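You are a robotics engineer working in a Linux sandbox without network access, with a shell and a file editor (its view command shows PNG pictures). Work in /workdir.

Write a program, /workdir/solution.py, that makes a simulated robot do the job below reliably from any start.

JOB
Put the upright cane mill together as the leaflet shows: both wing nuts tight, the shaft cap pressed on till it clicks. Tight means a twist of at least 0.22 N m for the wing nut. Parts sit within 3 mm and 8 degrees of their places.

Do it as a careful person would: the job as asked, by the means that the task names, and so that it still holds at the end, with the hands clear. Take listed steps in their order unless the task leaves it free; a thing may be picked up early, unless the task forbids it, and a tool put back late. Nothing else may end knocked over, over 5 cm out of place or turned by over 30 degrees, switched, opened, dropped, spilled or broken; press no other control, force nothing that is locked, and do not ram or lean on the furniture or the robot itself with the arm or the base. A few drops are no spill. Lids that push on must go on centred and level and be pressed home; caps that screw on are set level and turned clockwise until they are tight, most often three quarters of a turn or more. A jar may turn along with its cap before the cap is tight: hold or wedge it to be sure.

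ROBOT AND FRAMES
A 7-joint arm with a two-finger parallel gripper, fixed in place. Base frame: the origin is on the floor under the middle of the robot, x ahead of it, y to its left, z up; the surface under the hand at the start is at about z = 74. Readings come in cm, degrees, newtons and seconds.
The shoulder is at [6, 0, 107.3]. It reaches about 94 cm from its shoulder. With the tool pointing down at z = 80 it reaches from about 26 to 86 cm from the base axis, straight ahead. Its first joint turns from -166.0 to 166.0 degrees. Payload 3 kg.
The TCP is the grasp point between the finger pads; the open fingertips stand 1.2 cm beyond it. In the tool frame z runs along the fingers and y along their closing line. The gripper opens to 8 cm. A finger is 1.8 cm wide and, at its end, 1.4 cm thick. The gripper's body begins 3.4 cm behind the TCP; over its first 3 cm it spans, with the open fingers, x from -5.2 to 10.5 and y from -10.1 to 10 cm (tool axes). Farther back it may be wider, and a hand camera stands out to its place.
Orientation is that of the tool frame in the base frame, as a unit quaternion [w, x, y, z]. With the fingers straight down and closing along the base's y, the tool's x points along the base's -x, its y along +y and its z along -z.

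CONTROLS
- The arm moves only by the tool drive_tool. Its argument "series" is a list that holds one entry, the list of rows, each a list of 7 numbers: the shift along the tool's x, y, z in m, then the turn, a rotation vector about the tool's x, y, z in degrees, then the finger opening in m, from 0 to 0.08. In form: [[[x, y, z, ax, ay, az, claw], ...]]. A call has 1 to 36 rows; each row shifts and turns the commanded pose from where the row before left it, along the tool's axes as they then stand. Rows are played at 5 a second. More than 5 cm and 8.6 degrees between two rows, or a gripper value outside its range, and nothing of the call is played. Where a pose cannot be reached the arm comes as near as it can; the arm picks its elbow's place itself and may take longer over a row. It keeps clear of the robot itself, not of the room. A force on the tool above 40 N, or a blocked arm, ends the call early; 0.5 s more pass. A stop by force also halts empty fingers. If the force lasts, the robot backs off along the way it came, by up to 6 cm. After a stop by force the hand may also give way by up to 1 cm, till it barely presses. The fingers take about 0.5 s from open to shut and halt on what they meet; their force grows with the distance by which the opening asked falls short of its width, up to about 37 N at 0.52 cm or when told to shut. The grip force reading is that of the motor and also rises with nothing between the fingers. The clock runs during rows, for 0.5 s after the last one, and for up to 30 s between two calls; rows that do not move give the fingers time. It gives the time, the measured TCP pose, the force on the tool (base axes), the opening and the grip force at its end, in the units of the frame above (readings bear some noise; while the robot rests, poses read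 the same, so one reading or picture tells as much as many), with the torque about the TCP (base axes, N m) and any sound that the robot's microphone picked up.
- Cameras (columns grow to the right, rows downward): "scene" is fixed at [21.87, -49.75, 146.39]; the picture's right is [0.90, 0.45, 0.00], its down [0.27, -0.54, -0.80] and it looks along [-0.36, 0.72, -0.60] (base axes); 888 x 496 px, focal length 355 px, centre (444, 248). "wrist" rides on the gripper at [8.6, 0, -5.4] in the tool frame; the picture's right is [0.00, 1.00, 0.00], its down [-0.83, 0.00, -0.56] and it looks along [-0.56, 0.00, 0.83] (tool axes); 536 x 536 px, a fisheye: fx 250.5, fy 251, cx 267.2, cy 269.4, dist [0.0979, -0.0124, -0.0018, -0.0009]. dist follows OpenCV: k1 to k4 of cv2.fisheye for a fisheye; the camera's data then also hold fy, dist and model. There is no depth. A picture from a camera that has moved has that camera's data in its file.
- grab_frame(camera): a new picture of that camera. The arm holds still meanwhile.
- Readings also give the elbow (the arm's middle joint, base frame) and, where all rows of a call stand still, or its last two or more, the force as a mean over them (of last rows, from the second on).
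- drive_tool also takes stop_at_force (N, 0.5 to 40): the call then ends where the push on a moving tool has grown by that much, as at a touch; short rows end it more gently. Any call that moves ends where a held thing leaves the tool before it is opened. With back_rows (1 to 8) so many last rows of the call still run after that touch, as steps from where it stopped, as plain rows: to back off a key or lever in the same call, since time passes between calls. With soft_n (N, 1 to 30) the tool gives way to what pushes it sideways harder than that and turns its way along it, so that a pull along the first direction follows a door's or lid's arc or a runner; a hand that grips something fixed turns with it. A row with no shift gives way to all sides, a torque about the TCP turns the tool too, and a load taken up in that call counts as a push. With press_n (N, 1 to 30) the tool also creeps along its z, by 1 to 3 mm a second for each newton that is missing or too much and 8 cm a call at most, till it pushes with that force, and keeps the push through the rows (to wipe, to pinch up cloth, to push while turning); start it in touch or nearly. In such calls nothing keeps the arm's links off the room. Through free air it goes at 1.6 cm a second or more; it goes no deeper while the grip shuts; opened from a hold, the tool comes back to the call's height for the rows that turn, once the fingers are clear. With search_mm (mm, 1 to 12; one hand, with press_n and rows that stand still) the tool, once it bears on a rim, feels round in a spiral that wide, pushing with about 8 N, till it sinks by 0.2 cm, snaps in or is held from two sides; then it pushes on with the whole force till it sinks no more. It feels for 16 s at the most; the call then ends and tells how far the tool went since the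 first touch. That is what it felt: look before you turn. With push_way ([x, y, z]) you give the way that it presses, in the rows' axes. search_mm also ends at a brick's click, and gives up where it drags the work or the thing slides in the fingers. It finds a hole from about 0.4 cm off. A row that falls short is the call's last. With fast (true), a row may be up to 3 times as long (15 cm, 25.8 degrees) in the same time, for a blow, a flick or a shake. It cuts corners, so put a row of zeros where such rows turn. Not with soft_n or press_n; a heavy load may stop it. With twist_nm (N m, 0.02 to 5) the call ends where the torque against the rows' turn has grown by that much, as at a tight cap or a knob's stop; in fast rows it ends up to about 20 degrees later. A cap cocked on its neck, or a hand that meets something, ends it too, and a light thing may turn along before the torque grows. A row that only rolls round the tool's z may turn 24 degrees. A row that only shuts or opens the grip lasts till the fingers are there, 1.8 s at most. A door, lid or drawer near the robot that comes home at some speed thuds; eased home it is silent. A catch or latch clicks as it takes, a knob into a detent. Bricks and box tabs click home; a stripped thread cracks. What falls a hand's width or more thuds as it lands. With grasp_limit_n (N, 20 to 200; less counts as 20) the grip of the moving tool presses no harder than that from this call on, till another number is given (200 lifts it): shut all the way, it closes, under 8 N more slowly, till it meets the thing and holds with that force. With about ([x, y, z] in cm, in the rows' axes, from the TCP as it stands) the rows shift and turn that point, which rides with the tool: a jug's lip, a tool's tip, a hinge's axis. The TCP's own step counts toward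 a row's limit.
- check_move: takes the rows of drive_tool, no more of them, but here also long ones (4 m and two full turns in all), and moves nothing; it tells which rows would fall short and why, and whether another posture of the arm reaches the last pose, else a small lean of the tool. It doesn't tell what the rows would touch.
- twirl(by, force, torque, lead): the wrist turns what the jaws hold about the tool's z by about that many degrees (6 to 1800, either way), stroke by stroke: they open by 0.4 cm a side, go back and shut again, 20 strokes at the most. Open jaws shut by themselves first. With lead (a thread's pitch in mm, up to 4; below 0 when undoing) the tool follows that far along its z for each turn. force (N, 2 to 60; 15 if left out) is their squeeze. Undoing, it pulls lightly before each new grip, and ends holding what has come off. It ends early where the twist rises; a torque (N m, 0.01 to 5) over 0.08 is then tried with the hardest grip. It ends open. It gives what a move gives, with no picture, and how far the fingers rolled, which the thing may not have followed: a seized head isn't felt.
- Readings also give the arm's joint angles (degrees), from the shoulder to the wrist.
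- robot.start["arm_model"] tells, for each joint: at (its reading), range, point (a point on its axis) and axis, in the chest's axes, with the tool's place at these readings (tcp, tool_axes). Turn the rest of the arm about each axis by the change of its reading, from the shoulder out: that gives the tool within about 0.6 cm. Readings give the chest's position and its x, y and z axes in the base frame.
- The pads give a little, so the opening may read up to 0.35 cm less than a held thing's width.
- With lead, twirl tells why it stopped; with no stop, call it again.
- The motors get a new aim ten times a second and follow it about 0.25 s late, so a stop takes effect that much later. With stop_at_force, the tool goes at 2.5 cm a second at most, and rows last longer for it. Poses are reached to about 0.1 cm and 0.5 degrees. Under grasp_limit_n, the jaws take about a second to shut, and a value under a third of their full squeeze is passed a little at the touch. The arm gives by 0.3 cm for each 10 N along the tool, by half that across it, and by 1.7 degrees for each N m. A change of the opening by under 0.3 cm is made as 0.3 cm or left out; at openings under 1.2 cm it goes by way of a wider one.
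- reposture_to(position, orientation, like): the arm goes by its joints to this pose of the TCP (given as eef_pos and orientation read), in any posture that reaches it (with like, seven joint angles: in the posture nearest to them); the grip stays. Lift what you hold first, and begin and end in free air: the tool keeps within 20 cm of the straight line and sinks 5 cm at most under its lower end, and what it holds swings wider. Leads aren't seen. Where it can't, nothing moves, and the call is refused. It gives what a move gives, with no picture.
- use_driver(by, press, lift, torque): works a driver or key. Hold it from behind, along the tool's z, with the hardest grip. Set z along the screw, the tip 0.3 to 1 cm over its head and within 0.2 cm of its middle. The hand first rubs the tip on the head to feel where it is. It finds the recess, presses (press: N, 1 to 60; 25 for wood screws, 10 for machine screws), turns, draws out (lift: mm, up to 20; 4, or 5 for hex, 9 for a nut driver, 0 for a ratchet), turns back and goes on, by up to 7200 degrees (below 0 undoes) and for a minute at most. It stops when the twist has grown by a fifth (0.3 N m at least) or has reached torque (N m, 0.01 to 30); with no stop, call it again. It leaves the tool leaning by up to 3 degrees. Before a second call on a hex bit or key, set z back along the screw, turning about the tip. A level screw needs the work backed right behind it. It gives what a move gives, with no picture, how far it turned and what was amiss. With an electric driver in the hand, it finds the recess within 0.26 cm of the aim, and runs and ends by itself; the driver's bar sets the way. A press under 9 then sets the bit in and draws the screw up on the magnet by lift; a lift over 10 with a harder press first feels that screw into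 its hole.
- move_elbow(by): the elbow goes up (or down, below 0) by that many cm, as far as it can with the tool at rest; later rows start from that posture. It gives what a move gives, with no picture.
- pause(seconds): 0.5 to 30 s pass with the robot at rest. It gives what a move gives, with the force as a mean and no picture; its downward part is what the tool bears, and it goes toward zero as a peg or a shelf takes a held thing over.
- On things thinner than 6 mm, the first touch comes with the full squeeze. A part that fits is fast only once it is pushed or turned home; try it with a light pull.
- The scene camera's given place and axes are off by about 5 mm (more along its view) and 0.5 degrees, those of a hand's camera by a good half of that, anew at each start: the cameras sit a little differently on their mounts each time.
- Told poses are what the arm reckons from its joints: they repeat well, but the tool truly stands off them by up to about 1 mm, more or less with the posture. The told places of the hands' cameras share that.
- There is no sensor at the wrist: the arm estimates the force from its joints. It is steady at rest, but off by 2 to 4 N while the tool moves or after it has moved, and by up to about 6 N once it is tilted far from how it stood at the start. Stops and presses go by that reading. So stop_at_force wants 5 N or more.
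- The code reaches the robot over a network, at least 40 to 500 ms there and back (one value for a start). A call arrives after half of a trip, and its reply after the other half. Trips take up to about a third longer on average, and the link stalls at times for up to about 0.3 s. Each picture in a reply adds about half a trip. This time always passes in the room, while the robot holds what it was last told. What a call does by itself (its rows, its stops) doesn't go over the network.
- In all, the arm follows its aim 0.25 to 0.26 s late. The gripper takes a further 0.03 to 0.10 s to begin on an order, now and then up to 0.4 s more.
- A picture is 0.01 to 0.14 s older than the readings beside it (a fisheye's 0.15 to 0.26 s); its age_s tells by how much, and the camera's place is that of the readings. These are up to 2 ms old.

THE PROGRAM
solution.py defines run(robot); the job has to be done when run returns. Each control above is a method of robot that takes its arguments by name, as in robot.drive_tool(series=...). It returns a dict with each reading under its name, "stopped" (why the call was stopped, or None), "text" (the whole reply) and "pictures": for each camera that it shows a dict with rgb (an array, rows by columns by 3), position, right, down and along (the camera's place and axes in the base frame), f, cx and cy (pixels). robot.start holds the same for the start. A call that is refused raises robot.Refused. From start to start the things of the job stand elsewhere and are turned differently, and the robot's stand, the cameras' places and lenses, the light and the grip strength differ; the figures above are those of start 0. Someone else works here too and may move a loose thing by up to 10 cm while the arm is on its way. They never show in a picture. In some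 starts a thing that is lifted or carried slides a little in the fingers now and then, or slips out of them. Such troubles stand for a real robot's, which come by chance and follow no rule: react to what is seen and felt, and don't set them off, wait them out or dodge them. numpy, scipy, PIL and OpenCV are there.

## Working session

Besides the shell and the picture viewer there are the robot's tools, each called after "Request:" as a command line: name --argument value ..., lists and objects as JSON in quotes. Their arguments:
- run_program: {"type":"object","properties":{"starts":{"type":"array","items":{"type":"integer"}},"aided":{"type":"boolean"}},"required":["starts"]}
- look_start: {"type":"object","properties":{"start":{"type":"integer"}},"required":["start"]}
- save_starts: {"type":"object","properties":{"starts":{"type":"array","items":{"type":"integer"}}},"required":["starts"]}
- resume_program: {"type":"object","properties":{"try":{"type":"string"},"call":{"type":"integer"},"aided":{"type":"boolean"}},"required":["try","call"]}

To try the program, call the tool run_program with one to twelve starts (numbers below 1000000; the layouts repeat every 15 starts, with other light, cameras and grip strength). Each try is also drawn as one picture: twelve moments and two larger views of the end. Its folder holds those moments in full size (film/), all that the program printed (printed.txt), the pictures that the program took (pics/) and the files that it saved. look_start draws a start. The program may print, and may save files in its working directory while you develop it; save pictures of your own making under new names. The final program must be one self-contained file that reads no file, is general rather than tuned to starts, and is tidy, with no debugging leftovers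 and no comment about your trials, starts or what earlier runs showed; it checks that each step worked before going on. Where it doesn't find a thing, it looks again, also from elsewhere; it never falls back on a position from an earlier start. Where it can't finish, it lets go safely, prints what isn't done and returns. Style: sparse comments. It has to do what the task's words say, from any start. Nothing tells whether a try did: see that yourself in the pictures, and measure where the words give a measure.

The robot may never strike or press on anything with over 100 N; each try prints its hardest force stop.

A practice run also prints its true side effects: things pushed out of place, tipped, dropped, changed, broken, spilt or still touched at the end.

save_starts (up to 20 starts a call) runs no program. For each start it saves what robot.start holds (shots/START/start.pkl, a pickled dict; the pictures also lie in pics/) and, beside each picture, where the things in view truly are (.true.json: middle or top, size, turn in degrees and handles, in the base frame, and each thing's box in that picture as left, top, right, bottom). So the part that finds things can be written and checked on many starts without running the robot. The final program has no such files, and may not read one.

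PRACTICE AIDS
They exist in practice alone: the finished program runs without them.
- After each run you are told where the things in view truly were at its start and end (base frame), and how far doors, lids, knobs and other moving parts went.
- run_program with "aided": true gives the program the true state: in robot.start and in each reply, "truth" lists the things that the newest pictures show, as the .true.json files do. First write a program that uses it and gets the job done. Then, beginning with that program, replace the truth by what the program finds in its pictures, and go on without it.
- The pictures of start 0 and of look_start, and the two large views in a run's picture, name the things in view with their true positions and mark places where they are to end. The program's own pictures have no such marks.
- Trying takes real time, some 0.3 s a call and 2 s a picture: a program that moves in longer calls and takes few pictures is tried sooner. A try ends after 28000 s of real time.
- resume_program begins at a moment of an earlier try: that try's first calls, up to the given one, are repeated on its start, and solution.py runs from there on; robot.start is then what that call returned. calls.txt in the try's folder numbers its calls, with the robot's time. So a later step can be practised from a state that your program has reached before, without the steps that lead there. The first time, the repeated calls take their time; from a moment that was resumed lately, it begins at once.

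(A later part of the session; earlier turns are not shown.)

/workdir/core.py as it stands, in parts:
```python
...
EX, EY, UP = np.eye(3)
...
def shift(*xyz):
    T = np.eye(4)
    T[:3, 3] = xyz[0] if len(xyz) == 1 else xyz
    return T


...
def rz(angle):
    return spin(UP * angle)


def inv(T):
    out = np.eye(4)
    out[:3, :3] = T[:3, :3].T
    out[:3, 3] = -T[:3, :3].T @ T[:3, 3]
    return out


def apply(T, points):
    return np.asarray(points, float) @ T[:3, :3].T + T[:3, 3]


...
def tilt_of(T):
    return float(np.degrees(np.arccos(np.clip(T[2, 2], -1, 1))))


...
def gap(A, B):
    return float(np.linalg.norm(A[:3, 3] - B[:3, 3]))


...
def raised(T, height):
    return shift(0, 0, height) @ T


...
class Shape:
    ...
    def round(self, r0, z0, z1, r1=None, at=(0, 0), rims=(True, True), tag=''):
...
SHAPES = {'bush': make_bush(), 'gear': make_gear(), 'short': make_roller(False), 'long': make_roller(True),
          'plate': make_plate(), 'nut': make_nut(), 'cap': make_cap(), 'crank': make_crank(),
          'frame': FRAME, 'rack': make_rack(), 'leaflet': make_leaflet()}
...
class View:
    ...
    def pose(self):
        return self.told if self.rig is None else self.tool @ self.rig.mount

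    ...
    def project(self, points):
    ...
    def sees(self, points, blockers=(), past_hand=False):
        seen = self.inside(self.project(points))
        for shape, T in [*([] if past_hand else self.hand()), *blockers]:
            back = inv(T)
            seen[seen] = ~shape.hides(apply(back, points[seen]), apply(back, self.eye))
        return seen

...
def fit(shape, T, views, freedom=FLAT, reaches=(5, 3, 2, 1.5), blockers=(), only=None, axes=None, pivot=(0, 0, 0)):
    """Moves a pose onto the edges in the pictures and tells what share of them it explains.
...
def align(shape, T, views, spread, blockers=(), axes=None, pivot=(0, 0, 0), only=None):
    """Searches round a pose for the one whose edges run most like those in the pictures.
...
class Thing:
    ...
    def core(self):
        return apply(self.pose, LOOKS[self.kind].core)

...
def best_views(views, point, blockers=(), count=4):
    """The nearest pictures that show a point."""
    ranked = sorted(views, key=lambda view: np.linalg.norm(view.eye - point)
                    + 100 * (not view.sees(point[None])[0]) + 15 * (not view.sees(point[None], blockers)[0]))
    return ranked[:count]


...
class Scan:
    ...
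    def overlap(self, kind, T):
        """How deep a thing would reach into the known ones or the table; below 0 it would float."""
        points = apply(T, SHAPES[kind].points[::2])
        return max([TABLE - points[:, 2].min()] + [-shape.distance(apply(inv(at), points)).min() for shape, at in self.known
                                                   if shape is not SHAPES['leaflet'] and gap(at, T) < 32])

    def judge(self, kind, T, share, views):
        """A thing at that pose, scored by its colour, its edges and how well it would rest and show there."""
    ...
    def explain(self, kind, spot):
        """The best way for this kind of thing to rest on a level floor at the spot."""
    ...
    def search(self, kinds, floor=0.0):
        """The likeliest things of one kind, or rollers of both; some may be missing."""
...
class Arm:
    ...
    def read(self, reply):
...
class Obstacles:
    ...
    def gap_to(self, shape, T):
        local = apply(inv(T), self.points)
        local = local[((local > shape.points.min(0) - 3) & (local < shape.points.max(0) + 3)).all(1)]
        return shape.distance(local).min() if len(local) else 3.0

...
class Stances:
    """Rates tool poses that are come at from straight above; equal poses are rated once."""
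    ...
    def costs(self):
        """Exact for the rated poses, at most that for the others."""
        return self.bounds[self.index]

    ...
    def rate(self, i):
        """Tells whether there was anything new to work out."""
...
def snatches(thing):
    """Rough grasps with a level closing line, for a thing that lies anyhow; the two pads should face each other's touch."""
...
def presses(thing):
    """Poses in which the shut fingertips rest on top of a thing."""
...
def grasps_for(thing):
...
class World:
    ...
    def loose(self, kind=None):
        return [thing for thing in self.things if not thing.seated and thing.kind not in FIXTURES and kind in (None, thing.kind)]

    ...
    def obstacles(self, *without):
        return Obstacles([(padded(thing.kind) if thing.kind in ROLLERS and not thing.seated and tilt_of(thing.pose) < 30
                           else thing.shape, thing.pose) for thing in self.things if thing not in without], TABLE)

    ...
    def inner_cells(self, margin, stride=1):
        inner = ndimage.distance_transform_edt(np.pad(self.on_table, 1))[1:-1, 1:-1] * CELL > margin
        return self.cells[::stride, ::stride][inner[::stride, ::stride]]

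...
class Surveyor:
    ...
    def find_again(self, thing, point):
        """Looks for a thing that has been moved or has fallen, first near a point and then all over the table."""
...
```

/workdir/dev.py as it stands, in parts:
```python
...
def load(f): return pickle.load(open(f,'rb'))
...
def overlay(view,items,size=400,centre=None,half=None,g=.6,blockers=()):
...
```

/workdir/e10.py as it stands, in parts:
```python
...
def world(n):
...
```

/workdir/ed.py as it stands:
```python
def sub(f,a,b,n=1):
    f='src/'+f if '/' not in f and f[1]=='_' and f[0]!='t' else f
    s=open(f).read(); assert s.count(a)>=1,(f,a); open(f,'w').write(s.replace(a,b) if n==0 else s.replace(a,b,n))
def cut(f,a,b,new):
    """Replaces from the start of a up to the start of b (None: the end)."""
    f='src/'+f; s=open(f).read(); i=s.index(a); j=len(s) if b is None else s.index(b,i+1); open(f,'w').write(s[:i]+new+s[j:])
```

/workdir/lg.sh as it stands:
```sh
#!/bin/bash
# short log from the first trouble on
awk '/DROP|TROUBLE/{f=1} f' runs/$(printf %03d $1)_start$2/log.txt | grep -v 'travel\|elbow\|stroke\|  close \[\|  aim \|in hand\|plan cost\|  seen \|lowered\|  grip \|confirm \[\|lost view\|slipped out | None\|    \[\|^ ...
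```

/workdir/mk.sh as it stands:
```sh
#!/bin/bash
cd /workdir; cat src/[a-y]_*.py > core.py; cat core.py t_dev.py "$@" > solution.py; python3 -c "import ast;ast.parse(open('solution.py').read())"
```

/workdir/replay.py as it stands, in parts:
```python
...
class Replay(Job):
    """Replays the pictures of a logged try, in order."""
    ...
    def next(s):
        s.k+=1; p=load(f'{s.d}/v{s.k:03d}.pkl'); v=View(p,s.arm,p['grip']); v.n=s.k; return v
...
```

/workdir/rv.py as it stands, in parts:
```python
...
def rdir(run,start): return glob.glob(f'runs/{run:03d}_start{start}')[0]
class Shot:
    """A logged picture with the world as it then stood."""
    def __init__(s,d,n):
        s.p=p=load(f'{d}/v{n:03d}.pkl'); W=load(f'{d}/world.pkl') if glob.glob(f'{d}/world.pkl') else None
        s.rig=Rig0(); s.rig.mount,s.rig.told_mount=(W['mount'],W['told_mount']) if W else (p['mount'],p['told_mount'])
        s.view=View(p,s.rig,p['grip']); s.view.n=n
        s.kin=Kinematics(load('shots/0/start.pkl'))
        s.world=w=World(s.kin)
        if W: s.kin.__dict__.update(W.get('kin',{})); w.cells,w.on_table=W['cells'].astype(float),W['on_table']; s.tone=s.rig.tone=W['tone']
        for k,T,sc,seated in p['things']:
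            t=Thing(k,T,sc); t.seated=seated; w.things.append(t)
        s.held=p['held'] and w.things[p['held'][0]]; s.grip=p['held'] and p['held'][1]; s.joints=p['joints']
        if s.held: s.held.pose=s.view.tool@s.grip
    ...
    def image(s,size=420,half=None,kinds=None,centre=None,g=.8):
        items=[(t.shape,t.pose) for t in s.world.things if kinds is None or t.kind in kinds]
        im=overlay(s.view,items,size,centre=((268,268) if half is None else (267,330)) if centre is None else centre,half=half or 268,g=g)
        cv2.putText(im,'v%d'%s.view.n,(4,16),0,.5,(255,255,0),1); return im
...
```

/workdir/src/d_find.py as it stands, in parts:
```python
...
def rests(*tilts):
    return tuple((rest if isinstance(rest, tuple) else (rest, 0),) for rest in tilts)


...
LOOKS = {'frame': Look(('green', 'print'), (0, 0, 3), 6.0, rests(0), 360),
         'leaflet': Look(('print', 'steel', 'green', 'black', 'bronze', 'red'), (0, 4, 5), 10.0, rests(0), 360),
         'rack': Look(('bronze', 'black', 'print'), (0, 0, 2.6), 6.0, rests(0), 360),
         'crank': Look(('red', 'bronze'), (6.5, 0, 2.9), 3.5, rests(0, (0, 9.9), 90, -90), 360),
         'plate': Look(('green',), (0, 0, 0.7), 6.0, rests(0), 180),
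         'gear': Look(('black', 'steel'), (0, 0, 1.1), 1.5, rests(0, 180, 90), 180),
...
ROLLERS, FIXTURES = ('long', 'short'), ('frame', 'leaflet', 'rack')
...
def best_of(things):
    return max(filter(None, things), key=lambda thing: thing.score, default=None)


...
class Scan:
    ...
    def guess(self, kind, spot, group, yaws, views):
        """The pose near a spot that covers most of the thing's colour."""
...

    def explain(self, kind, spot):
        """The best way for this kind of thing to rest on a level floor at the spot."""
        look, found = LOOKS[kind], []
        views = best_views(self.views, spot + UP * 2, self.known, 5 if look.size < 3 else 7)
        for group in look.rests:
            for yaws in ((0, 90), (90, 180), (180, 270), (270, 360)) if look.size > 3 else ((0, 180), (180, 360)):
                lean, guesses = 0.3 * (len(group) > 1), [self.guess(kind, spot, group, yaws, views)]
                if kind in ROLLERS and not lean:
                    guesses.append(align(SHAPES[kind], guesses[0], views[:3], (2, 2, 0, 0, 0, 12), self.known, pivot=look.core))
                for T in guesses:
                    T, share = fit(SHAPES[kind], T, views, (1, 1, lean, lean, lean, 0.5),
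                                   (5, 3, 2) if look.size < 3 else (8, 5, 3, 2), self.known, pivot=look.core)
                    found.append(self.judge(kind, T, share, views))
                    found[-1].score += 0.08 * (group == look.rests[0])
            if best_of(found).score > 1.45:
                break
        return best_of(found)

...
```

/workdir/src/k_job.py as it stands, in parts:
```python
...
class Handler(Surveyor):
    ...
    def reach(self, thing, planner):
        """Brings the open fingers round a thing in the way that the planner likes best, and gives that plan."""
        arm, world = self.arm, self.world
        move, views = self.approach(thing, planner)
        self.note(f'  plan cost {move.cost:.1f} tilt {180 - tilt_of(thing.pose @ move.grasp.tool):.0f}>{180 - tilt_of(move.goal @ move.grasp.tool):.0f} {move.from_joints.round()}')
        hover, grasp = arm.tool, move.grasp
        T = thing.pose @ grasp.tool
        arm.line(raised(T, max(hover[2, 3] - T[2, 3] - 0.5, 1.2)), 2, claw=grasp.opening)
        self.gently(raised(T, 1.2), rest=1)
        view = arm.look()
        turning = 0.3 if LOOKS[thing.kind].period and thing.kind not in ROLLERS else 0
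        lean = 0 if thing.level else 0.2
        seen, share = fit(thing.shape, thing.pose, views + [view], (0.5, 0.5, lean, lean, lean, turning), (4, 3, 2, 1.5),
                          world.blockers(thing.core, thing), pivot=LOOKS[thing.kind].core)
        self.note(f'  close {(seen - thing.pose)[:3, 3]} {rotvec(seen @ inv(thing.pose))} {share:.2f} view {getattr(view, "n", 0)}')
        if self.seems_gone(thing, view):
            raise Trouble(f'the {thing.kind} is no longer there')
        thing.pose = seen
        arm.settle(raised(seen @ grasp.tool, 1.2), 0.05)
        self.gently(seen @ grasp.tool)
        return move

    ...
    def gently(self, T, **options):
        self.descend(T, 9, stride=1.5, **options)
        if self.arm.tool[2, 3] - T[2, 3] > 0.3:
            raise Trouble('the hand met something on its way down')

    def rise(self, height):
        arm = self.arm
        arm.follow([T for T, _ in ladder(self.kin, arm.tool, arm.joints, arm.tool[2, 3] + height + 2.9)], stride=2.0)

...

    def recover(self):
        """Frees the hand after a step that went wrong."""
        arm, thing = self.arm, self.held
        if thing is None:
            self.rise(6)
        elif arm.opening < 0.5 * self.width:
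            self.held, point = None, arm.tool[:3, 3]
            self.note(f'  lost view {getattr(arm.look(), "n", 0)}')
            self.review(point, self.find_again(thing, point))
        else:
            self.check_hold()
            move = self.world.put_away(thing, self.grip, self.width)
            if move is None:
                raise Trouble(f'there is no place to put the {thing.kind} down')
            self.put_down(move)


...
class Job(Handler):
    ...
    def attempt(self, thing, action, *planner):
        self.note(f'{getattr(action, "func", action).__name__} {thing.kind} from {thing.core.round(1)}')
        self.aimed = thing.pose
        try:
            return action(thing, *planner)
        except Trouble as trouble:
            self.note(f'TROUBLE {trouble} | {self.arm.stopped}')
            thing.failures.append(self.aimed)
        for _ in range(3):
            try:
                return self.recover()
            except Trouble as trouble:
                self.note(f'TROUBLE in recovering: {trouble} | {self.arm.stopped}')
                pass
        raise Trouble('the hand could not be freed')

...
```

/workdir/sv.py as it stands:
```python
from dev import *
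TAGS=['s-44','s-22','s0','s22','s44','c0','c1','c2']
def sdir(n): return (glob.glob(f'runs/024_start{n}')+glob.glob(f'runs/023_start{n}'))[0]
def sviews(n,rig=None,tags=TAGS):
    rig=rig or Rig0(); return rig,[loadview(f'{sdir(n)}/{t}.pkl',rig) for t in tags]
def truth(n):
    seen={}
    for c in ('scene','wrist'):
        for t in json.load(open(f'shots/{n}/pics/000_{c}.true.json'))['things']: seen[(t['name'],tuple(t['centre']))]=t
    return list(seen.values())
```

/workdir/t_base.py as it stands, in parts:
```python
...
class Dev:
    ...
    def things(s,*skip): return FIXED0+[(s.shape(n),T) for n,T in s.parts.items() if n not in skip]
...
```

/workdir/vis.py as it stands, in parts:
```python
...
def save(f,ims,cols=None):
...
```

```bash
cd /workdir; for s in 88 89 90 91 94 95; do echo "== $s"; grep -B1 -A0 TROUBLE runs/033_start$s/log.txt | grep -v '^--' | cut -c1-140 | grep -v travel; done; echo; ./lg.sh 33 93 130
```

```text
== 88
 858    ! stopped in row 4: the held thing left the tool; the commanded pose is now the measured one [] [61.92 31.64 92.08] [-0.8  0.2 -1.8]
 858 TROUBLE the nut slipped out | stopped in row 4: the held thing left the tool; the commanded pose is now the measured one
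== 89
 786    ! stopped in row 12: the held thing left the tool; the commanded pose is now the measured one ['heard: thud'] [ 57.24  14.98 100.  ]
 786 TROUBLE stopped on the way: stopped in row 12: the held thing left the tool; the commanded pose is now the measured one | stopped in ro
1018    ! stopped in row 11: the held thing left the tool; the commanded pose is now the measured one ['heard: thud'] [70.32  7.88 98.27] [ 
1018 TROUBLE stopped on the way: stopped in row 11: the held thing left the tool; the commanded pose is now the measured one | stopped in ro
== 90
 203    ! stopped in row 3: the held thing left the tool; the commanded pose is now the measured one [] [47.38 36.68 79.33] [-0.1  1.4 -1.2]
 203 TROUBLE the bush slipped out | stopped in row 3: the held thing left the tool; the commanded pose is now the measured one
 778   grip 0.0 for 4.30 off [-0.02  0.05  0.04]
 779 TROUBLE the fingers missed the nut | None
1202    ! stopped in row 3: the held thing left the tool; the commanded pose is now the measured one [] [ 9.47 66.96 82.58] [ 1.4  0.9 -2.9]
1202 TROUBLE the crank slipped out | stopped in row 3: the held thing left the tool; the commanded pose is now the measured one
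== 91
 149    ! stopped in row 11: the held thing left the tool; the commanded pose is now the measured one ['heard: thud'] [52.75 20.06 99.97] [ 
 149 TROUBLE stopped on the way: stopped in row 11: the held thing left the tool; the commanded pose is now the measured one | stopped in ro
 320    ! stopped in row 13: the held thing left the tool; the commanded pose is now the measured one ['heard: thud'] [  0.27  70.85 102.57]
 320 TROUBLE stopped on the way: stopped in row 13: the held thing left the tool; the commanded pose is now the measured one | stopped in ro
 750    ! stopped in row 23: the held thing left the tool; the commanded pose is now the measured one [] [62.32  6.88 79.79] [ 0.1 -3.2 -0.5
 750 TROUBLE stopped on the way: stopped in row 23: the held thing left the tool; the commanded pose is now the measured one | stopped in ro
== 94
 152    ! stopped in row 5: the held thing left the tool; the commanded pose is now the measured one [] [69.54 10.01 92.15] [-0.7  0.   1.3]
 152 TROUBLE stopped on the way: stopped in row 5: the held thing left the tool; the commanded pose is now the measured one | stopped in row
 437    ! stopped in row 3: the held thing left the tool; the commanded pose is now the measured one [] [43.09 15.21 79.04] [1.5 0.6 0.7] 0.
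 437 TROUBLE the gear slipped out | stopped in row 3: the held thing left the tool; the commanded pose is now the measured one
 772   grip 1.12 for 4.30 off [-0.03  0.01  0.21]
 774 TROUBLE the fingers missed the nut | None
 995   grip 0.0 for 4.30 off [ 0.05 -0.05 -0.04]
 996 TROUBLE the fingers missed the nut | None
== 95
  81    ! stopped in row 3: the held thing left the tool; the commanded pose is now the measured one [] [49.1  44.48 78.9 ] [-0.5 -1.   0.8]
  81 TROUBLE the bush slipped out | stopped in row 3: the held thing left the tool; the commanded pose is now the measured one
 467    ! stopped in row 7: the held thing left the tool; the commanded pose is now the measured one ['heard: thud'] [67.37 48.8  96.66] [0.
 467 TROUBLE stopped on the way: stopped in row 7: the held thing left the tool; the commanded pose is now the measured one | stopped in row
 656    ! stopped in row 3: the held thing left the tool; the commanded pose is now the measured one [] [55.14 35.97 79.2 ] [-0.7  0.8 -0.9]
 656 TROUBLE the bush slipped out | stopped in row 3: the held thing left the tool; the commanded pose is now the measured one

 220 TROUBLE the fingers missed the long | None
 222 mount long from [27.4 47.9 78.9]
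 241 TROUBLE the fingers missed the long | None
 243 mount long from [27.2 47.5 78.9]
 270 TROUBLE the fingers missed the long | None
 272 mount long from [27.4 47.4 78.9]
 299 TROUBLE the long does not hold still in the pictures | None
 301 mount long from [27.5 47.3 78.9]
 320 TROUBLE the hand met something on its way down | 
 322 mount long from [27.6 47.3 78.9]
 341 TROUBLE the fingers missed the long | None
 343 mount long from [27.6 47.4 78.9]
 379 TROUBLE the fingers missed the long | None
 382 mount long from [27.6 47.7 78.9]
 398   16.0 ([26.8, 47. , 78.9]), 0, '1.04 0.23')
 416   close ([27.4, 47.5, 78.9]), 0, '1.06 0.21') view 55
 416   16.0 ([26.7, 47.4, 81.3]), 22, '0.99 0.19')
 455   close ([27. , 47.5, 78.9]), 0, '1.05 0.18') view 57
 455   16.0 ([26.4, 47.5, 81.1]), 29, '1.06 0.22')
 494   close ([27.4, 47.5, 81.2]), 24, '1.14 0.25') view 59
 494   32.0 ([25.8, 48. , 81. ]), 34, '1.12 0.19')
 534   close ([27. , 48.3, 78.8]), 20, '1.18 0.27') view 61
 583 TROUBLE the long is no longer there | None
 585 mount long from [26.6 48.3 78.8]
 608 TROUBLE the fingers missed the long | None
 610 mount long from [27.  47.7 78.8]
 630   16.0 ([23.5, 44.4, 79. ]), 90, '1.05 0.26')
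 656   close ([23.4, 44.4, 78.9]), 104, '1.10 0.26') view 73
 656   16.0 ([24. , 42.8, 76.4]), 90, '1.21 0.31')
 695   close ([24. , 42.8, 76.5]), 90, '1.18 0.35') view 75
 751 mount long from [41.1 39.5 83.4]
 776 mount short from [33.3 59.  78.9]
 802 mount short from [48.  54.1 78.9]
 836 mount gear from [66.1 32.9 75.1]
 860    ! 
 860 TROUBLE stopped on the way: 
 868   16.0 None
 868   32.0 ([51.6, 68. , 75.1]), 180, '1.05 0.60')
 887   close ([51.6, 68.1, 75. ]), 180, '1.23 0.63') view 99
 887 mount gear from [71.2 -1.5 75.1]
 934 mount gear from [75.1 12.  75.1]
<run_path>.Trouble: no gear can be reached
```

```bash
cd /workdir && grep -n "long" runs/033_start93/log.txt | head -8 | cut -c1-200; sed -n '/mount long/,/ 243 mount/p' runs/033_start93/log.txt | head -24 | cut -c1-200; grep -A3 "^ 836 mount gear" runs/033_start93/log.txt | cut -c1-200;  grep "^ 8[45][0-9]\|^ 860" runs/033_start93/log.txt | cut -c1-250; grep -h "^ *[0-9]* long " runs/*_start{3,18,33,48,63,78,93}/log.txt 2>/dev/null
```

```text
32: 103 long [27.51 47.88 78.9 ] -120 0 1.15
66: 204 mount long from [27.5 47.9 78.9]
68: 210   seen long moved [-0.13  0.01  0.  ] turn [0.   0.   3.96] share 0.29 colour 0.75
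72: 220 TROUBLE the fingers missed the long | None
73: 222 mount long from [27.4 47.9 78.9]
75: 227   seen long moved [-0.14 -0.36  0.  ] turn [  0.     0.   -12.46] share 0.22 colour 0.70
77: 229   seen long moved [-0.03 -0.06  0.  ] turn [ 0.    0.   58.69] share 0.21 colour 0.64
81: 241 TROUBLE the fingers missed the long | None
 204 mount long from [27.5 47.9 78.9]
 210     travel [ 48.   7.  18. 131.  -4.  42. -81.] for [ 66.   7.  -0. 131.  -0.  42. -84.] off 0.13 0.5 
 210   seen long moved [-0.13  0.01  0.  ] turn [0.   0.   3.96] share 0.29 colour 0.75
 210   plan cost 0.2 tilt 0>0 [ 66.  14.  -0. 133.  -0.  34. -88.]
 214   close [ 0.01 -0.02  0.  ] [0. 0. 0.] 0.28 view 26
 219   grip 0.0 for 1.10 off [-0.   -0.05 -0.04]
 220 TROUBLE the fingers missed the long | None
 222 mount long from [27.4 47.9 78.9]
 227     travel [  44.    7.   22.  132.   -4.   42. -146.] for [  66.    7.   -0.  132.   -0.   42. -148.] off 0.07 0.3 
 227   seen long moved [-0.14 -0.36  0.  ] turn [  0.     0.   -12.46] share 0.22 colour 0.70
 229     travel [  44.    7.   22.  132.   -4.   42. -133.] for [  66.    6.   -0.  132.   -0.   42. -136.] off 0.03 0.3 
 229   seen long moved [-0.03 -0.06  0.  ] turn [ 0.    0.   58.69] share 0.21 colour 0.64
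 229   plan cost 0.2 tilt 0>0 [  66.   13.   -0.  134.   -0.   33. -134.]
 234   close [-0.03  0.01  0.  ] [0. 0. 0.] 0.19 view 29
 240   grip 0.0 for 1.10 off [-0.04  0.03  0.03]
 241 TROUBLE the fingers missed the long | None
 243 mount long from [27.2 47.5 78.9]
 272 mount long from [27.4 47.4 78.9]
 278     travel [ 51.   5.  16. 135. -17.  37.  76.] for [ 67.   5.  -0. 135. -15.  37.  75.] off 0.08 0.5 
 278   seen long moved [0.05 0.17 0.  ] turn [0.   0.   9.78] share 0.25 colour 0.79
 281     travel [ 50.   5.  17. 136. -17.  35.  67.] for [ 67.   4.  -0. 136. -14.  34.  65.] off 0.08 0.4 
 281   seen long moved [-0.05 -0.01  0.  ] turn [  0.     0.   -10.34] share 0.23 colour 0.78
 284     travel [ 50.   5.  17. 135. -17.  37.  77.] for [ 67.   5.  -0. 135. -15.  37.  76.] off 0.05 0.2 
 284   seen long moved [ 0.15 -0.1   0.  ] turn [ 0.   0.  12.4] share 0.21 colour 0.80
 836 mount gear from [66.1 32.9 75.1]
 846     travel [ 20.  43.   5. 101.  65.  35.  61.] for [ 23.  43.   1. 101.  69.  37.  59.] off 0.10 0.5 
 846   seen gear moved [-0.01  0.19  0.  ] turn [0.   0.   0.35] share 0.55 colour 0.98
 846   plan cost 2.5 tilt 40>40 [13. 48. 14. 99. 60. 31. 61.]
 846     travel [ 20.  43.   5. 101.  65.  35.  61.] for [ 23.  43.   1. 101.  69.  37.  59.] off 0.10 0.5 
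 846   seen gear moved [-0.01  0.19  0.  ] turn [0.   0.   0.35] share 0.55 colour 0.98
 846   plan cost 2.5 tilt 40>40 [13. 48. 14. 99. 60. 31. 61.]
 850   close [-0.01  0.01  0.  ] [ 0.    0.   -0.01] 0.53 view 94
 853   grip 2.56 for 2.60 off [ 0.03  0.02 -0.01]
 860    ! stopped in row 20: the held thing left the tool; the commanded pose is now the measured one ['heard: thud'] [ 50.72  41.62 101.46] [ 0.9 -1.5  0.6] 0.0
 860 TROUBLE stopped on the way: stopped in row 20: the held thing left the tool; the commanded pose is now the measured one | stopped in row 20: the held thing left the tool; the commanded pose is now the measured one
 860   lost view 95
 860 looking for the gear near [ 50.7  41.6 101.5]
  80 long [26.92 48.41 79.27] 14 14 1.18
 103 long [27.51 47.88 78.9 ] -120 0 1.15
```

```bash
cd /workdir && rm -f v/a.png; python3 - <<'E'
from rv import *
d=rdir(33,93); W=load(d+'/world.pkl'); T=[T for k,T,_,_ in W['things'] if k=='long'][0]; c=apply(T,[0,0,8])
ims=[]
for n in range(1,27):
    s=Shot(d,n); p=s.view.project(c[None])[0]; dist=np.linalg.norm(s.view.eye-c)
    if s.view.sees(c[None])[0] and dist<33:
        ims.append(overlay(s.view,[(SHAPES['long'],T)],300,centre=tuple(p.astype(int)),half=int(3000/dist),g=.8)); cv2.putText(ims[-1],'v%d'%n,(4,16),0,.5,(255,255,0),1)
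ims.append(Shot(d,99).image(size=300))
save('v/a.png',ims[-12:],4)
E
```

```text
(no output)
```

View /workdir/v/a.png

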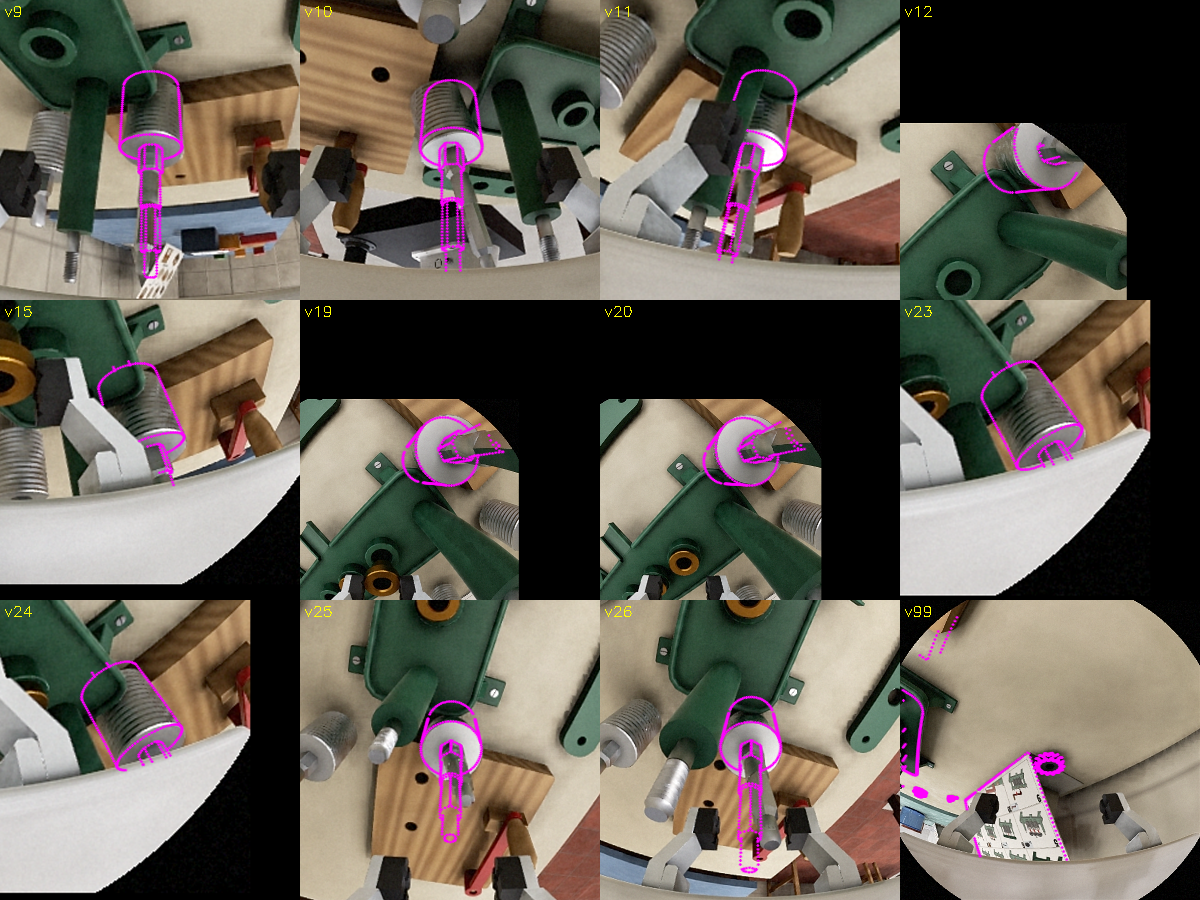

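```bash
cd /workdir && ls -d runs/*_start{3,18,33,48,63,78,93,14,29,44,59,74,89,13,28,43,58,73,88} 2>/dev/null | tr '\n' ' '; cat > e35.py <<'E'
from replay import *
import sys
np.set_printoptions(precision=2,suppress=True,linewidth=200)
cv2.setNumThreads(1)
def survey(d):
    W=load(d+'/world.pkl'); n=0; vs=[]
    j=Replay(d); j.arm.mount=W['mount']; j.arm.tone=W['tone']; w=j.world; w.cells,w.on_table=W['cells'].astype(float),W['on_table']
    w.things=[Thing(k,T,sc) for k,T,sc,_ in W['things']]
    t_end=float([l for l in open(d+'/log.txt') if ' frame [' in l][0].split()[0]); calls=[l.split() for l in open(d+'/calls.txt')]
    count=sum('grab_frame' in c[-1] and float(c[1])<=t_end+1 for c in calls if len(c)>3)
    return j,[j.next() for _ in range(count)]
if __name__=='__main__':
  for a in sys.argv[1:]:
    j,views=survey(rdir(*map(int,a.split(':')))); w=j.world; t=w.loose('long')[0]; w.things.remove(t)
    scan=j.scan(views,t.core,8); vs=best_views(views,t.core+UP*3,scan.known,5); S=t.shape
    up=shift(*apply(t.pose,[0,0,7.8])[:2],73.9)@rz(10)
    up,sh=fit(S,up,vs,(1,1,0,0,0,.5),(5,3,2),scan.known); u=scan.judge('long',up,sh,vs)
    print(a,len(views),[v.n for v in vs],'had',t.pose[:3,2],'upright %.2f/%.2f'%(u.score,u.share))
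    for sp in (8,14):
        T=align(S,up,vs,(.4,.4,.2,sp,sp,0),scan.known,pivot=(0,0,7.8))
        T,sh=fit(S,T,vs,(1,1,.5,.3,.3,.5),(3,2,2),scan.known,pivot=(0,0,7.8)); u=scan.judge('long',T,sh,vs)
        print('    align',sp,T[:3,2],u.core,'%.2f/%.2f'%(u.score,u.share),'ov %.2f'%scan.overlap('long',T))
    u=scan.explain('long',np.array([*t.core[:2],74.])); print('    explain',u.pose[:3,2],u.core,'%.2f/%.2f'%(u.score,u.share))
E
python3 e35.py 33:93 33:89 31:74 30:59 2>&1
```

```text
runs/023_start3 runs/024_start13 runs/024_start14 runs/024_start3 runs/025_start13 runs/025_start3 runs/026_start14 runs/029_start33 runs/029_start43 runs/029_start44 runs/030_start58 runs/030_start59 runs/031_start73 runs/031_start74 runs/033_start88 runs/033_start89 runs/033_start93 33:93 12 [12, 10, 8, 9, 11] had [0. 0. 1.] upright 0.95/0.23
    align 8 [ 0.17 -0.17  0.97] [26.99 48.34 79.19] 1.53/0.55 ov 0.02
    align 14 [ 0.17 -0.17  0.97] [26.99 48.34 79.19] 1.53/0.55 ov 0.02
    explain [ 0.11 -0.22  0.97] [27.16 48.14 78.91] 1.10/0.24
33:89 16 [14, 15, 8, 10, 9] had [ 0.16 -0.16  0.98] upright 0.93/0.21
    align 8 [ 0.16 -0.16  0.97] [28.56 57.26 79.34] 1.38/0.45 ov 0.04
    align 14 [ 0.16 -0.16  0.97] [28.56 57.26 79.34] 1.38/0.45 ov 0.04
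    explain [0. 0. 1.] [28.7  56.72 78.9 ] 1.01/0.18
31:74 30 [9, 16, 27, 8, 10] had [ 0.16 -0.16  0.98] upright 0.74/0.22
    align 8 [ 0.16 -0.16  0.98] [28.61 57.26 79.34] 1.40/0.56 ov -0.01
    align 14 [ 0.16 -0.16  0.98] [28.61 57.26 79.34] 1.40/0.55 ov -0.01
    explain [0. 0. 1.] [29.06 56.9  78.9 ] 0.86/0.21
30:59 16 [14, 15, 8, 10, 9] had [ 0.16 -0.16  0.97] upright 0.90/0.17
    align 8 [ 0.16 -0.16  0.97] [28.55 57.27 79.35] 1.33/0.40 ov 0.03
    align 14 [ 0.16 -0.16  0.97] [28.55 57.27 79.35] 1.32/0.40 ov 0.04
    explain [ 0.12 -0.24  0.96] [28.54 57.45 79.13] 1.16/0.25
```

```bash
cd /workdir && python3 - <<'E'
from ed import *
cut('d_find.py',"                lean, guesses = 0.3","            if best_of(found).score > 1.45:",'''                T, lean = self.guess(kind, spot, group, yaws, views), float(len(group) > 1)
                found.append(self.fitted(kind, T, views, lean))
                found[-1].score += 0.08 * (group == look.rests[0])
                if kind in ROLLERS:
                    found += self.variants(found[-1], views)
''')
sub('d_find.py','''    def explain(self, kind, spot):''','''    def fitted(self, kind, T, views, lean):
        look = LOOKS[kind]
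        return self.judge(kind, *fit(SHAPES[kind], T, views, (1, 1, 0.3 * lean, 0.3 * lean, 0.3 * lean, 0.5),
                                     (5, 3, 2) if look.size < 3 else (8, 5, 3, 2), self.known, pivot=look.core), views)

    def variants(self, roller, views):
        """A roller's colour shows poorly how it lies or leans, so its edges are asked too."""
        flat = abs(tilt_of(roller.pose) - 90) < 0.5
        spread = (2, 2, 0, 0, 0, 12) if flat else (0.6, 0.6, 0.3, 10, 10, 4)
        T = align(roller.shape, roller.pose, views, spread, self.known, pivot=(0, 0, 7))
        return [self.fitted(roller.kind, T, views, float(not flat))] if tilt_of(T) > 4 else []

    def explain(self, kind, spot):''')
sub('k_job.py','''    def recover(self):
        """Frees the hand after a step that went wrong."""
        arm, thing = self.arm, self.held
        if thing is None:
            self.rise(6)
''','''    def recover(self, doubtful=None):
        """Frees the hand after a step that went wrong."""
        arm, thing = self.arm, self.held
        if thing is None:
            self.rise(6)
            if doubtful in self.world.loose():
                self.find_again(doubtful, doubtful.core)
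''')
sub('k_job.py','return self.recover()','return self.recover(thing if len(thing.failures) > 1 else None)')
E
./mk.sh; python3 e35.py 33:93 33:89 31:74 30:59 25:3 29:33 29:44 2>&1 | grep -v align; grep -h "grip .* for 4.30" runs/0{29,30,31,33}*/log.txt | awk '{print $3}' | sort -n | uniq -c | awk '{printf "%s:%s ",$2,$1}'; grep -A8 "missed the nut" runs/033*/log.txt | grep -v travel | grep "missed\|seen\|close (" | cut -c6-150
```

```text
33:93 12 [12, 10, 8, 9, 11] had [0. 0. 1.] upright 0.95/0.23
    explain [ 0.17 -0.17  0.97] [27.   48.33 79.19] 1.43/0.50
33:89 16 [14, 15, 8, 10, 9] had [ 0.16 -0.16  0.98] upright 0.93/0.21
    explain [ 0.16 -0.16  0.98] [28.56 57.26 79.35] 1.49/0.50
31:74 30 [9, 16, 27, 8, 10] had [ 0.16 -0.16  0.98] upright 0.74/0.22
    explain [ 0.16 -0.16  0.98] [28.62 57.26 79.33] 1.47/0.59
30:59 16 [14, 15, 8, 10, 9] had [ 0.16 -0.16  0.97] upright 0.90/0.17
    explain [ 0.16 -0.16  0.97] [28.55 57.27 79.35] 1.41/0.44
Traceback (most recent call last):
  File "/workdir/e35.py", line 14, in <module>
    j,views=survey(rdir(*map(int,a.split(':')))); w=j.world; t=w.loose('long')[0]; w.things.remove(t)
            ~~~~~~^^^^^^^^^^^^^^^^^^^^^^^^^^^^^^
  File "/workdir/e35.py", line 9, in survey
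    t_end=float([l for l in open(d+'/log.txt') if ' frame [' in l][0].split()[0]); calls=[l.split() for l in open(d+'/calls.txt')]
                ~~~~~~~~~~~~~~~~~~~~~~~~~~~~~~~~~~~~~~~~~~~~~~~~~~^^^
IndexError: list index out of range
0.0:2 1.12:1 4.11:1 4.14:3 4.16:1 4.19:3 4.2:2 4.21:1 4.24:4 4.25:9 4.26:8 4.27:2 4.28:5 4.29:1 4.3:1 033_start90/log.txt: 779 TROUBLE the fingers missed the nut | None
033_start90/log.txt- 790   seen nut moved [-0.58  1.29  0.  ] turn [  0.     0.   -26.73] share 0.15 colour 0.26
033_start94/log.txt: 774 TROUBLE the fingers missed the nut | None
033_start94/log.txt- 781   seen nut moved [0.02 0.1  0.  ] turn [-0.    0.   -0.13] share 0.56 colour 0.93
033_start94/log.txt: 996 TROUBLE the fingers missed the nut | None
033_start94/log.txt-1005   seen nut moved [-0.17 -0.01  0.  ] turn [ 0.   -0.    2.22] share 0.11 colour 0.35
```

```bash
cd /workdir && grep -B9 -A14 "missed the nut" runs/033_start9[04]/log.txt | grep -v "travel\|elbow\|    \[\|stroke" | cut -c24-150
```

```text
t- 757   aim plate [-0.05 -0.02] dz -0.02 share 0.66
t- 764   lowered [ 0.05 -0.03 -0.02] F [ 3.  -0.8 -1.1] 
t- 767   confirm [ 0.03 -0.01  0.  ] 0.0 0.46  view 91
t- 767 mount nut from [53.9 35.7 74.8]
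t- 772   seen nut moved [ 0.05 -0.05  0.  ] turn [-0.   0.   0.8] share 0.43 colour 0.97
t- 772   plan cost 0.4 tilt 38>59 [28. 53.  2. 85. 23. 74. 28.]
t- 774   close [0. 0. 0.] [ 0.   -0.   -0.01] 0.43 view 93
t- 778   grip 0.0 for 4.30 off [-0.02  0.05  0.04]
t: 779 TROUBLE the fingers missed the nut | None
t- 781 mount nut from [53.9 35.6 74.8]
t- 790   seen nut moved [-0.58  1.29  0.  ] turn [  0.     0.   -26.73] share 0.15 colour 0.26
t- 790 looking for the nut near [53.9 35.6 74.8]
t- 802   16.0 (array([51.9, 35.7, 75.2]), 0, '1.27 0.49')
t- 816   close (array([51.9, 35.7, 75.2]), 0, '1.34 0.50') view 98

t- 753   aim plate [0.04 0.07] dz -0.03 share 0.63
t- 757   lowered [ 0.01 -0.04 -0.09] F [ 1.1 -0.3  0.2] 
t- 760   confirm [-0.07 -0.01 -0.  ] 0.0 0.64  view 94
t- 760 mount nut from [66.2 -4.1 74.8]
t- 766   seen nut moved [0.   0.01 0.  ] turn [-0.   -0.   -0.34] share 0.48 colour 0.95
t- 766   plan cost 0.4 tilt 38>59 [-6. 61.  0. 68.  5. 88.  7.]
t- 769   close [0. 0. 0.] [-0.   -0.   -0.35] 0.48 view 96
t- 772   grip 1.12 for 4.30 off [-0.03  0.01  0.21]
t: 774 TROUBLE the fingers missed the nut | None
t- 776 mount nut from [75.3 23.2 74.7]
t- 781   seen nut moved [0.02 0.1  0.  ] turn [-0.    0.   -0.13] share 0.56 colour 0.93
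t- 781   plan cost 0.5 tilt 38>79 [ 6. 57.  8. 82. 48. 43. 66.]
t- 784   close [-0.   -0.01  0.  ] [-0.    0.   -0.12] 0.54 view 98
t- 787   grip 4.24 for 4.30 off [ 0.03 -0.05 -0.03]
t- 802   in hand [ 0.04 -0.01 -0.04] [ 0.01 -0.51  0.26] 0.51/0.50 w 4.24 view 99
t- 802   aim frame [0.05 0.04] dz 0.01 share 0.56
t- 808   lowered [ 0.04  0.06 -0.02] F [2.6 1.7 3.8] 
t- 812   confirm [ 0.  0. -0.] -0.0 0.41  view 100
t- 812 tighten nut from [49.1 38.5 92.1]

t- 975   close (array([65.6, -2.8, 74.8]), 97, '1.40 0.50') view 106
t- 985   seen nut moved [-0.   -0.07  0.  ] turn [0.   0.   0.21] share 0.47 colour 0.98
t- 985   plan cost 0.8 tilt 45>52 [  2.  66.  -1.  60. -10.  97. -13.]
t- 988   close [0.   0.01 0.  ] [ 0.   -0.   -0.05] 0.44 view 108
t- 995   grip 0.0 for 4.30 off [ 0.05 -0.05 -0.04]
t: 996 TROUBLE the fingers missed the nut | None
t- 998 mount nut from [65.6 -2.9 74.8]
t-1005   seen nut moved [-0.17 -0.01  0.  ] turn [ 0.   -0.    2.22] share 0.11 colour 0.35
t-1005 looking for the nut near [65.6 -2.9 74.8]
t-1015   16.0 (array([63.1, -4.6, 74.8]), 97, '1.41 0.54')
t-1024   close (array([63. , -4.6, 74.8]), 97, '1.40 0.48') view 113
t-1040   seen nut moved [ 0.07 -0.09  0.  ] turn [-0.   -0.   -0.27] share 0.54 colour 0.92
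```

```bash
cd /workdir && python3 - <<'E'
import glob,re
for f in sorted(glob.glob('runs/0[23]*/log.txt')):
    L=open(f).read().split('\n'); z=None
    for l in L:
        m=re.search(r'(mount|fetch) nut from \[.* (7\d\.\d)\]',l)
        if m: z=m[2]
        if 'plan cost' in l: p=l.split('plan cost')[1].split('[')[0]
        if 'for 4.30' in l and z!='74.7': print(f[5:18],z,p,l.split('grip')[1][:40])
E
rm -f v/a.png; python3 - <<'E'
from rv import *
ims=[]
for r,s,n in ((33,90,93),(33,94,96),(33,94,108),(33,94,98)):
    sh=Shot(rdir(r,s),n); t=min(sh.world.loose('nut'),key=lambda t:gap(t.pose,sh.view.tool)); c=sh.view.project(t.core[None])[0].astype(int)
    ims.append(overlay(sh.view,[(t.shape,t.pose)],330,centre=tuple(c),half=85,g=.8))
    P=apply(t.pose,[[2.18,0,1.5],[2.15,0,2.05],[-2.18,0,1.5],[-2.15,0,2.05]]); print(round(tilt_of(t.pose)),P[:,2].round(2))
save('v/a.png',ims,4)
E
```

```text
031_start60/l 74.8  5.3 tilt 20>20   4.11 for 4.30 off [-0.05  0.06  0.06]
031_start60/l 74.8  0.4 tilt 38>59   4.14 for 4.30 off [-0.04 -0.02 -0.03]
031_start64/l 74.8  4.0 tilt 0>0   4.21 for 4.30 off [0.04 0.05 0.  ]
031_start64/l 74.8  0.4 tilt 38>59   4.19 for 4.30 off [-0.02  0.01 -0.01]
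031_start64/l 74.8  0.0 tilt 0>0   4.28 for 4.30 off [-0.01 -0.01 -0.04]
031_start67/l 74.8  0.4 tilt 38>59   4.19 for 4.30 off [ 0.01 -0.01  0.  ]
031_start70/l 74.8  0.8 tilt 45>52   4.25 for 4.30 off [-0.06 -0.02 -0.03]
031_start73/l 74.8  0.4 tilt 38>59   4.19 for 4.30 off [ 0.03 -0.02 -0.02]
032_start83/l 74.8  0.4 tilt 38>59   4.23 for 4.30 off [-0.06 -0.02 -0.09]
033_start88/l 74.8  0.7 tilt 20>77   4.16 for 4.30 off [0.02 0.02 0.03]
033_start88/l 74.8  0.0 tilt 0>0   4.27 for 4.30 off [-0.01 -0.11 -0.07]
033_start89/l 74.8  0.7 tilt 31>66   4.14 for 4.30 off [ 0.01 -0.02 -0.  ]
033_start90/l 74.8  0.4 tilt 38>59   0.0 for 4.30 off [-0.02  0.05  0.04]
033_start90/l 74.8  0.0 tilt 0>0   4.25 for 4.30 off [-0.    0.   -0.05]
033_start94/l 74.8  3.2 tilt 0>0   4.2 for 4.30 off [ 0.04  0.07 -0.11]
033_start94/l 74.8  0.4 tilt 38>59   1.12 for 4.30 off [-0.03  0.01  0.21]
033_start94/l 74.8  0.8 tilt 45>52   0.0 for 4.30 off [ 0.05 -0.05 -0.04]
033_start94/l 74.8  0.7 tilt 20>77   4.2 for 4.30 off [ 0.05  0.03 -0.03]
97 [75.24 75.16 74.25 74.19]
97 [74.25 74.19 75.24 75.16]
97 [75.24 75.16 74.25 74.19]
117 [74.56 74.31 74.56 74.31]
```

View /workdir/v/a.png

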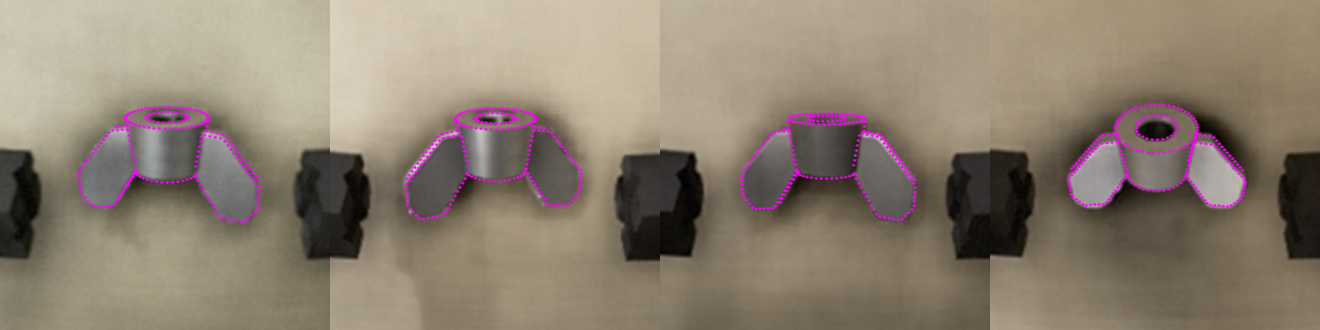

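```bash
cd /workdir && python3 - <<'E'
from ed import *
sub('k_job.py','''        self.gently(seen @ grasp.tool)
''','''        wing_on_table = thing.kind == 'nut' and 90 < tilt_of(seen) < 105 and not grasp.rough
        self.gently(raised(seen @ grasp.tool, -0.1 * wing_on_table))
''')
E
./mk.sh; cat > e33.py <<'E'
from e10 import *
from rv import Shot,rdir
np.set_printoptions(precision=2,suppress=True,linewidth=200)
import sys
r,s,n=map(int,sys.argv[1:4]); kind=sys.argv[4]; xy=list(map(float,sys.argv[5:7]))
w=Shot(rdir(r,s),n).world; t=min(w.loose(kind),key=lambda t:np.linalg.norm(t.core[:2]-xy))
L=[x for x in w.things if x.kind=='leaflet'][0]
print(t.core,'frame',apply(inv(w.frame),t.core),'leaflet',apply(inv(L.pose),t.core),np.linalg.norm((t.core-w.kin.shoulder)[:2]),tilt_of(t.pose),'shoulder in leaflet', apply(inv(L.pose),w.kin.shoulder))
ob=w.obstacles(t); print('gap',ob.gap_to(t.shape,t.pose),'edge',cKDTree(w.inner_cells(3.5)[:,:2]).query(t.core[:2])[0])
for f in (w.righter,w.dragger,w.rescuer):
    t0=time.time(); m=f(t)(); print(f.__name__,m and (m.cost,(m.goal-t.pose)[:3,3]),time.time()-t0)
for name,G in (('press',presses(t)),('grasp',grasps_for(t)),('snatch',snatches(t))):
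    st=Stances(w.kin,ob,[t.pose@g.tool for g in G],[g.opening for g in G]); n0=np.isfinite(st.costs).sum()
    for i in range(len(G)): st.rate(i)
    print(name,len(G),n0,np.isfinite(st.costs).sum(),st.costs.min())
E
python3 e33.py 33 93 110 gear 51.5 68.2; rm v/a.png; python3 - <<'E'
from rv import *
save('v/a.png',[Shot(rdir(33,93),n).view.rgb for n in (98,99)],2)
E
```

```text
[51.58 68.15 74.96] frame [-12.81  27.67   0.98] leaflet [-22.53   4.35   0.96] 81.97279959542811 179.7149473019291 shoulder in leaflet [ -6.01 -75.94  33.3 ]
gap -0.4940137668838105 edge 0.14394197796587002
righter None 3.843662977218628
dragger None 0.625328779220581
rescuer None 5.829585552215576
press 168 33 0 inf
grasp 108 0 0 inf
snatch 2212 699 0 inf
```

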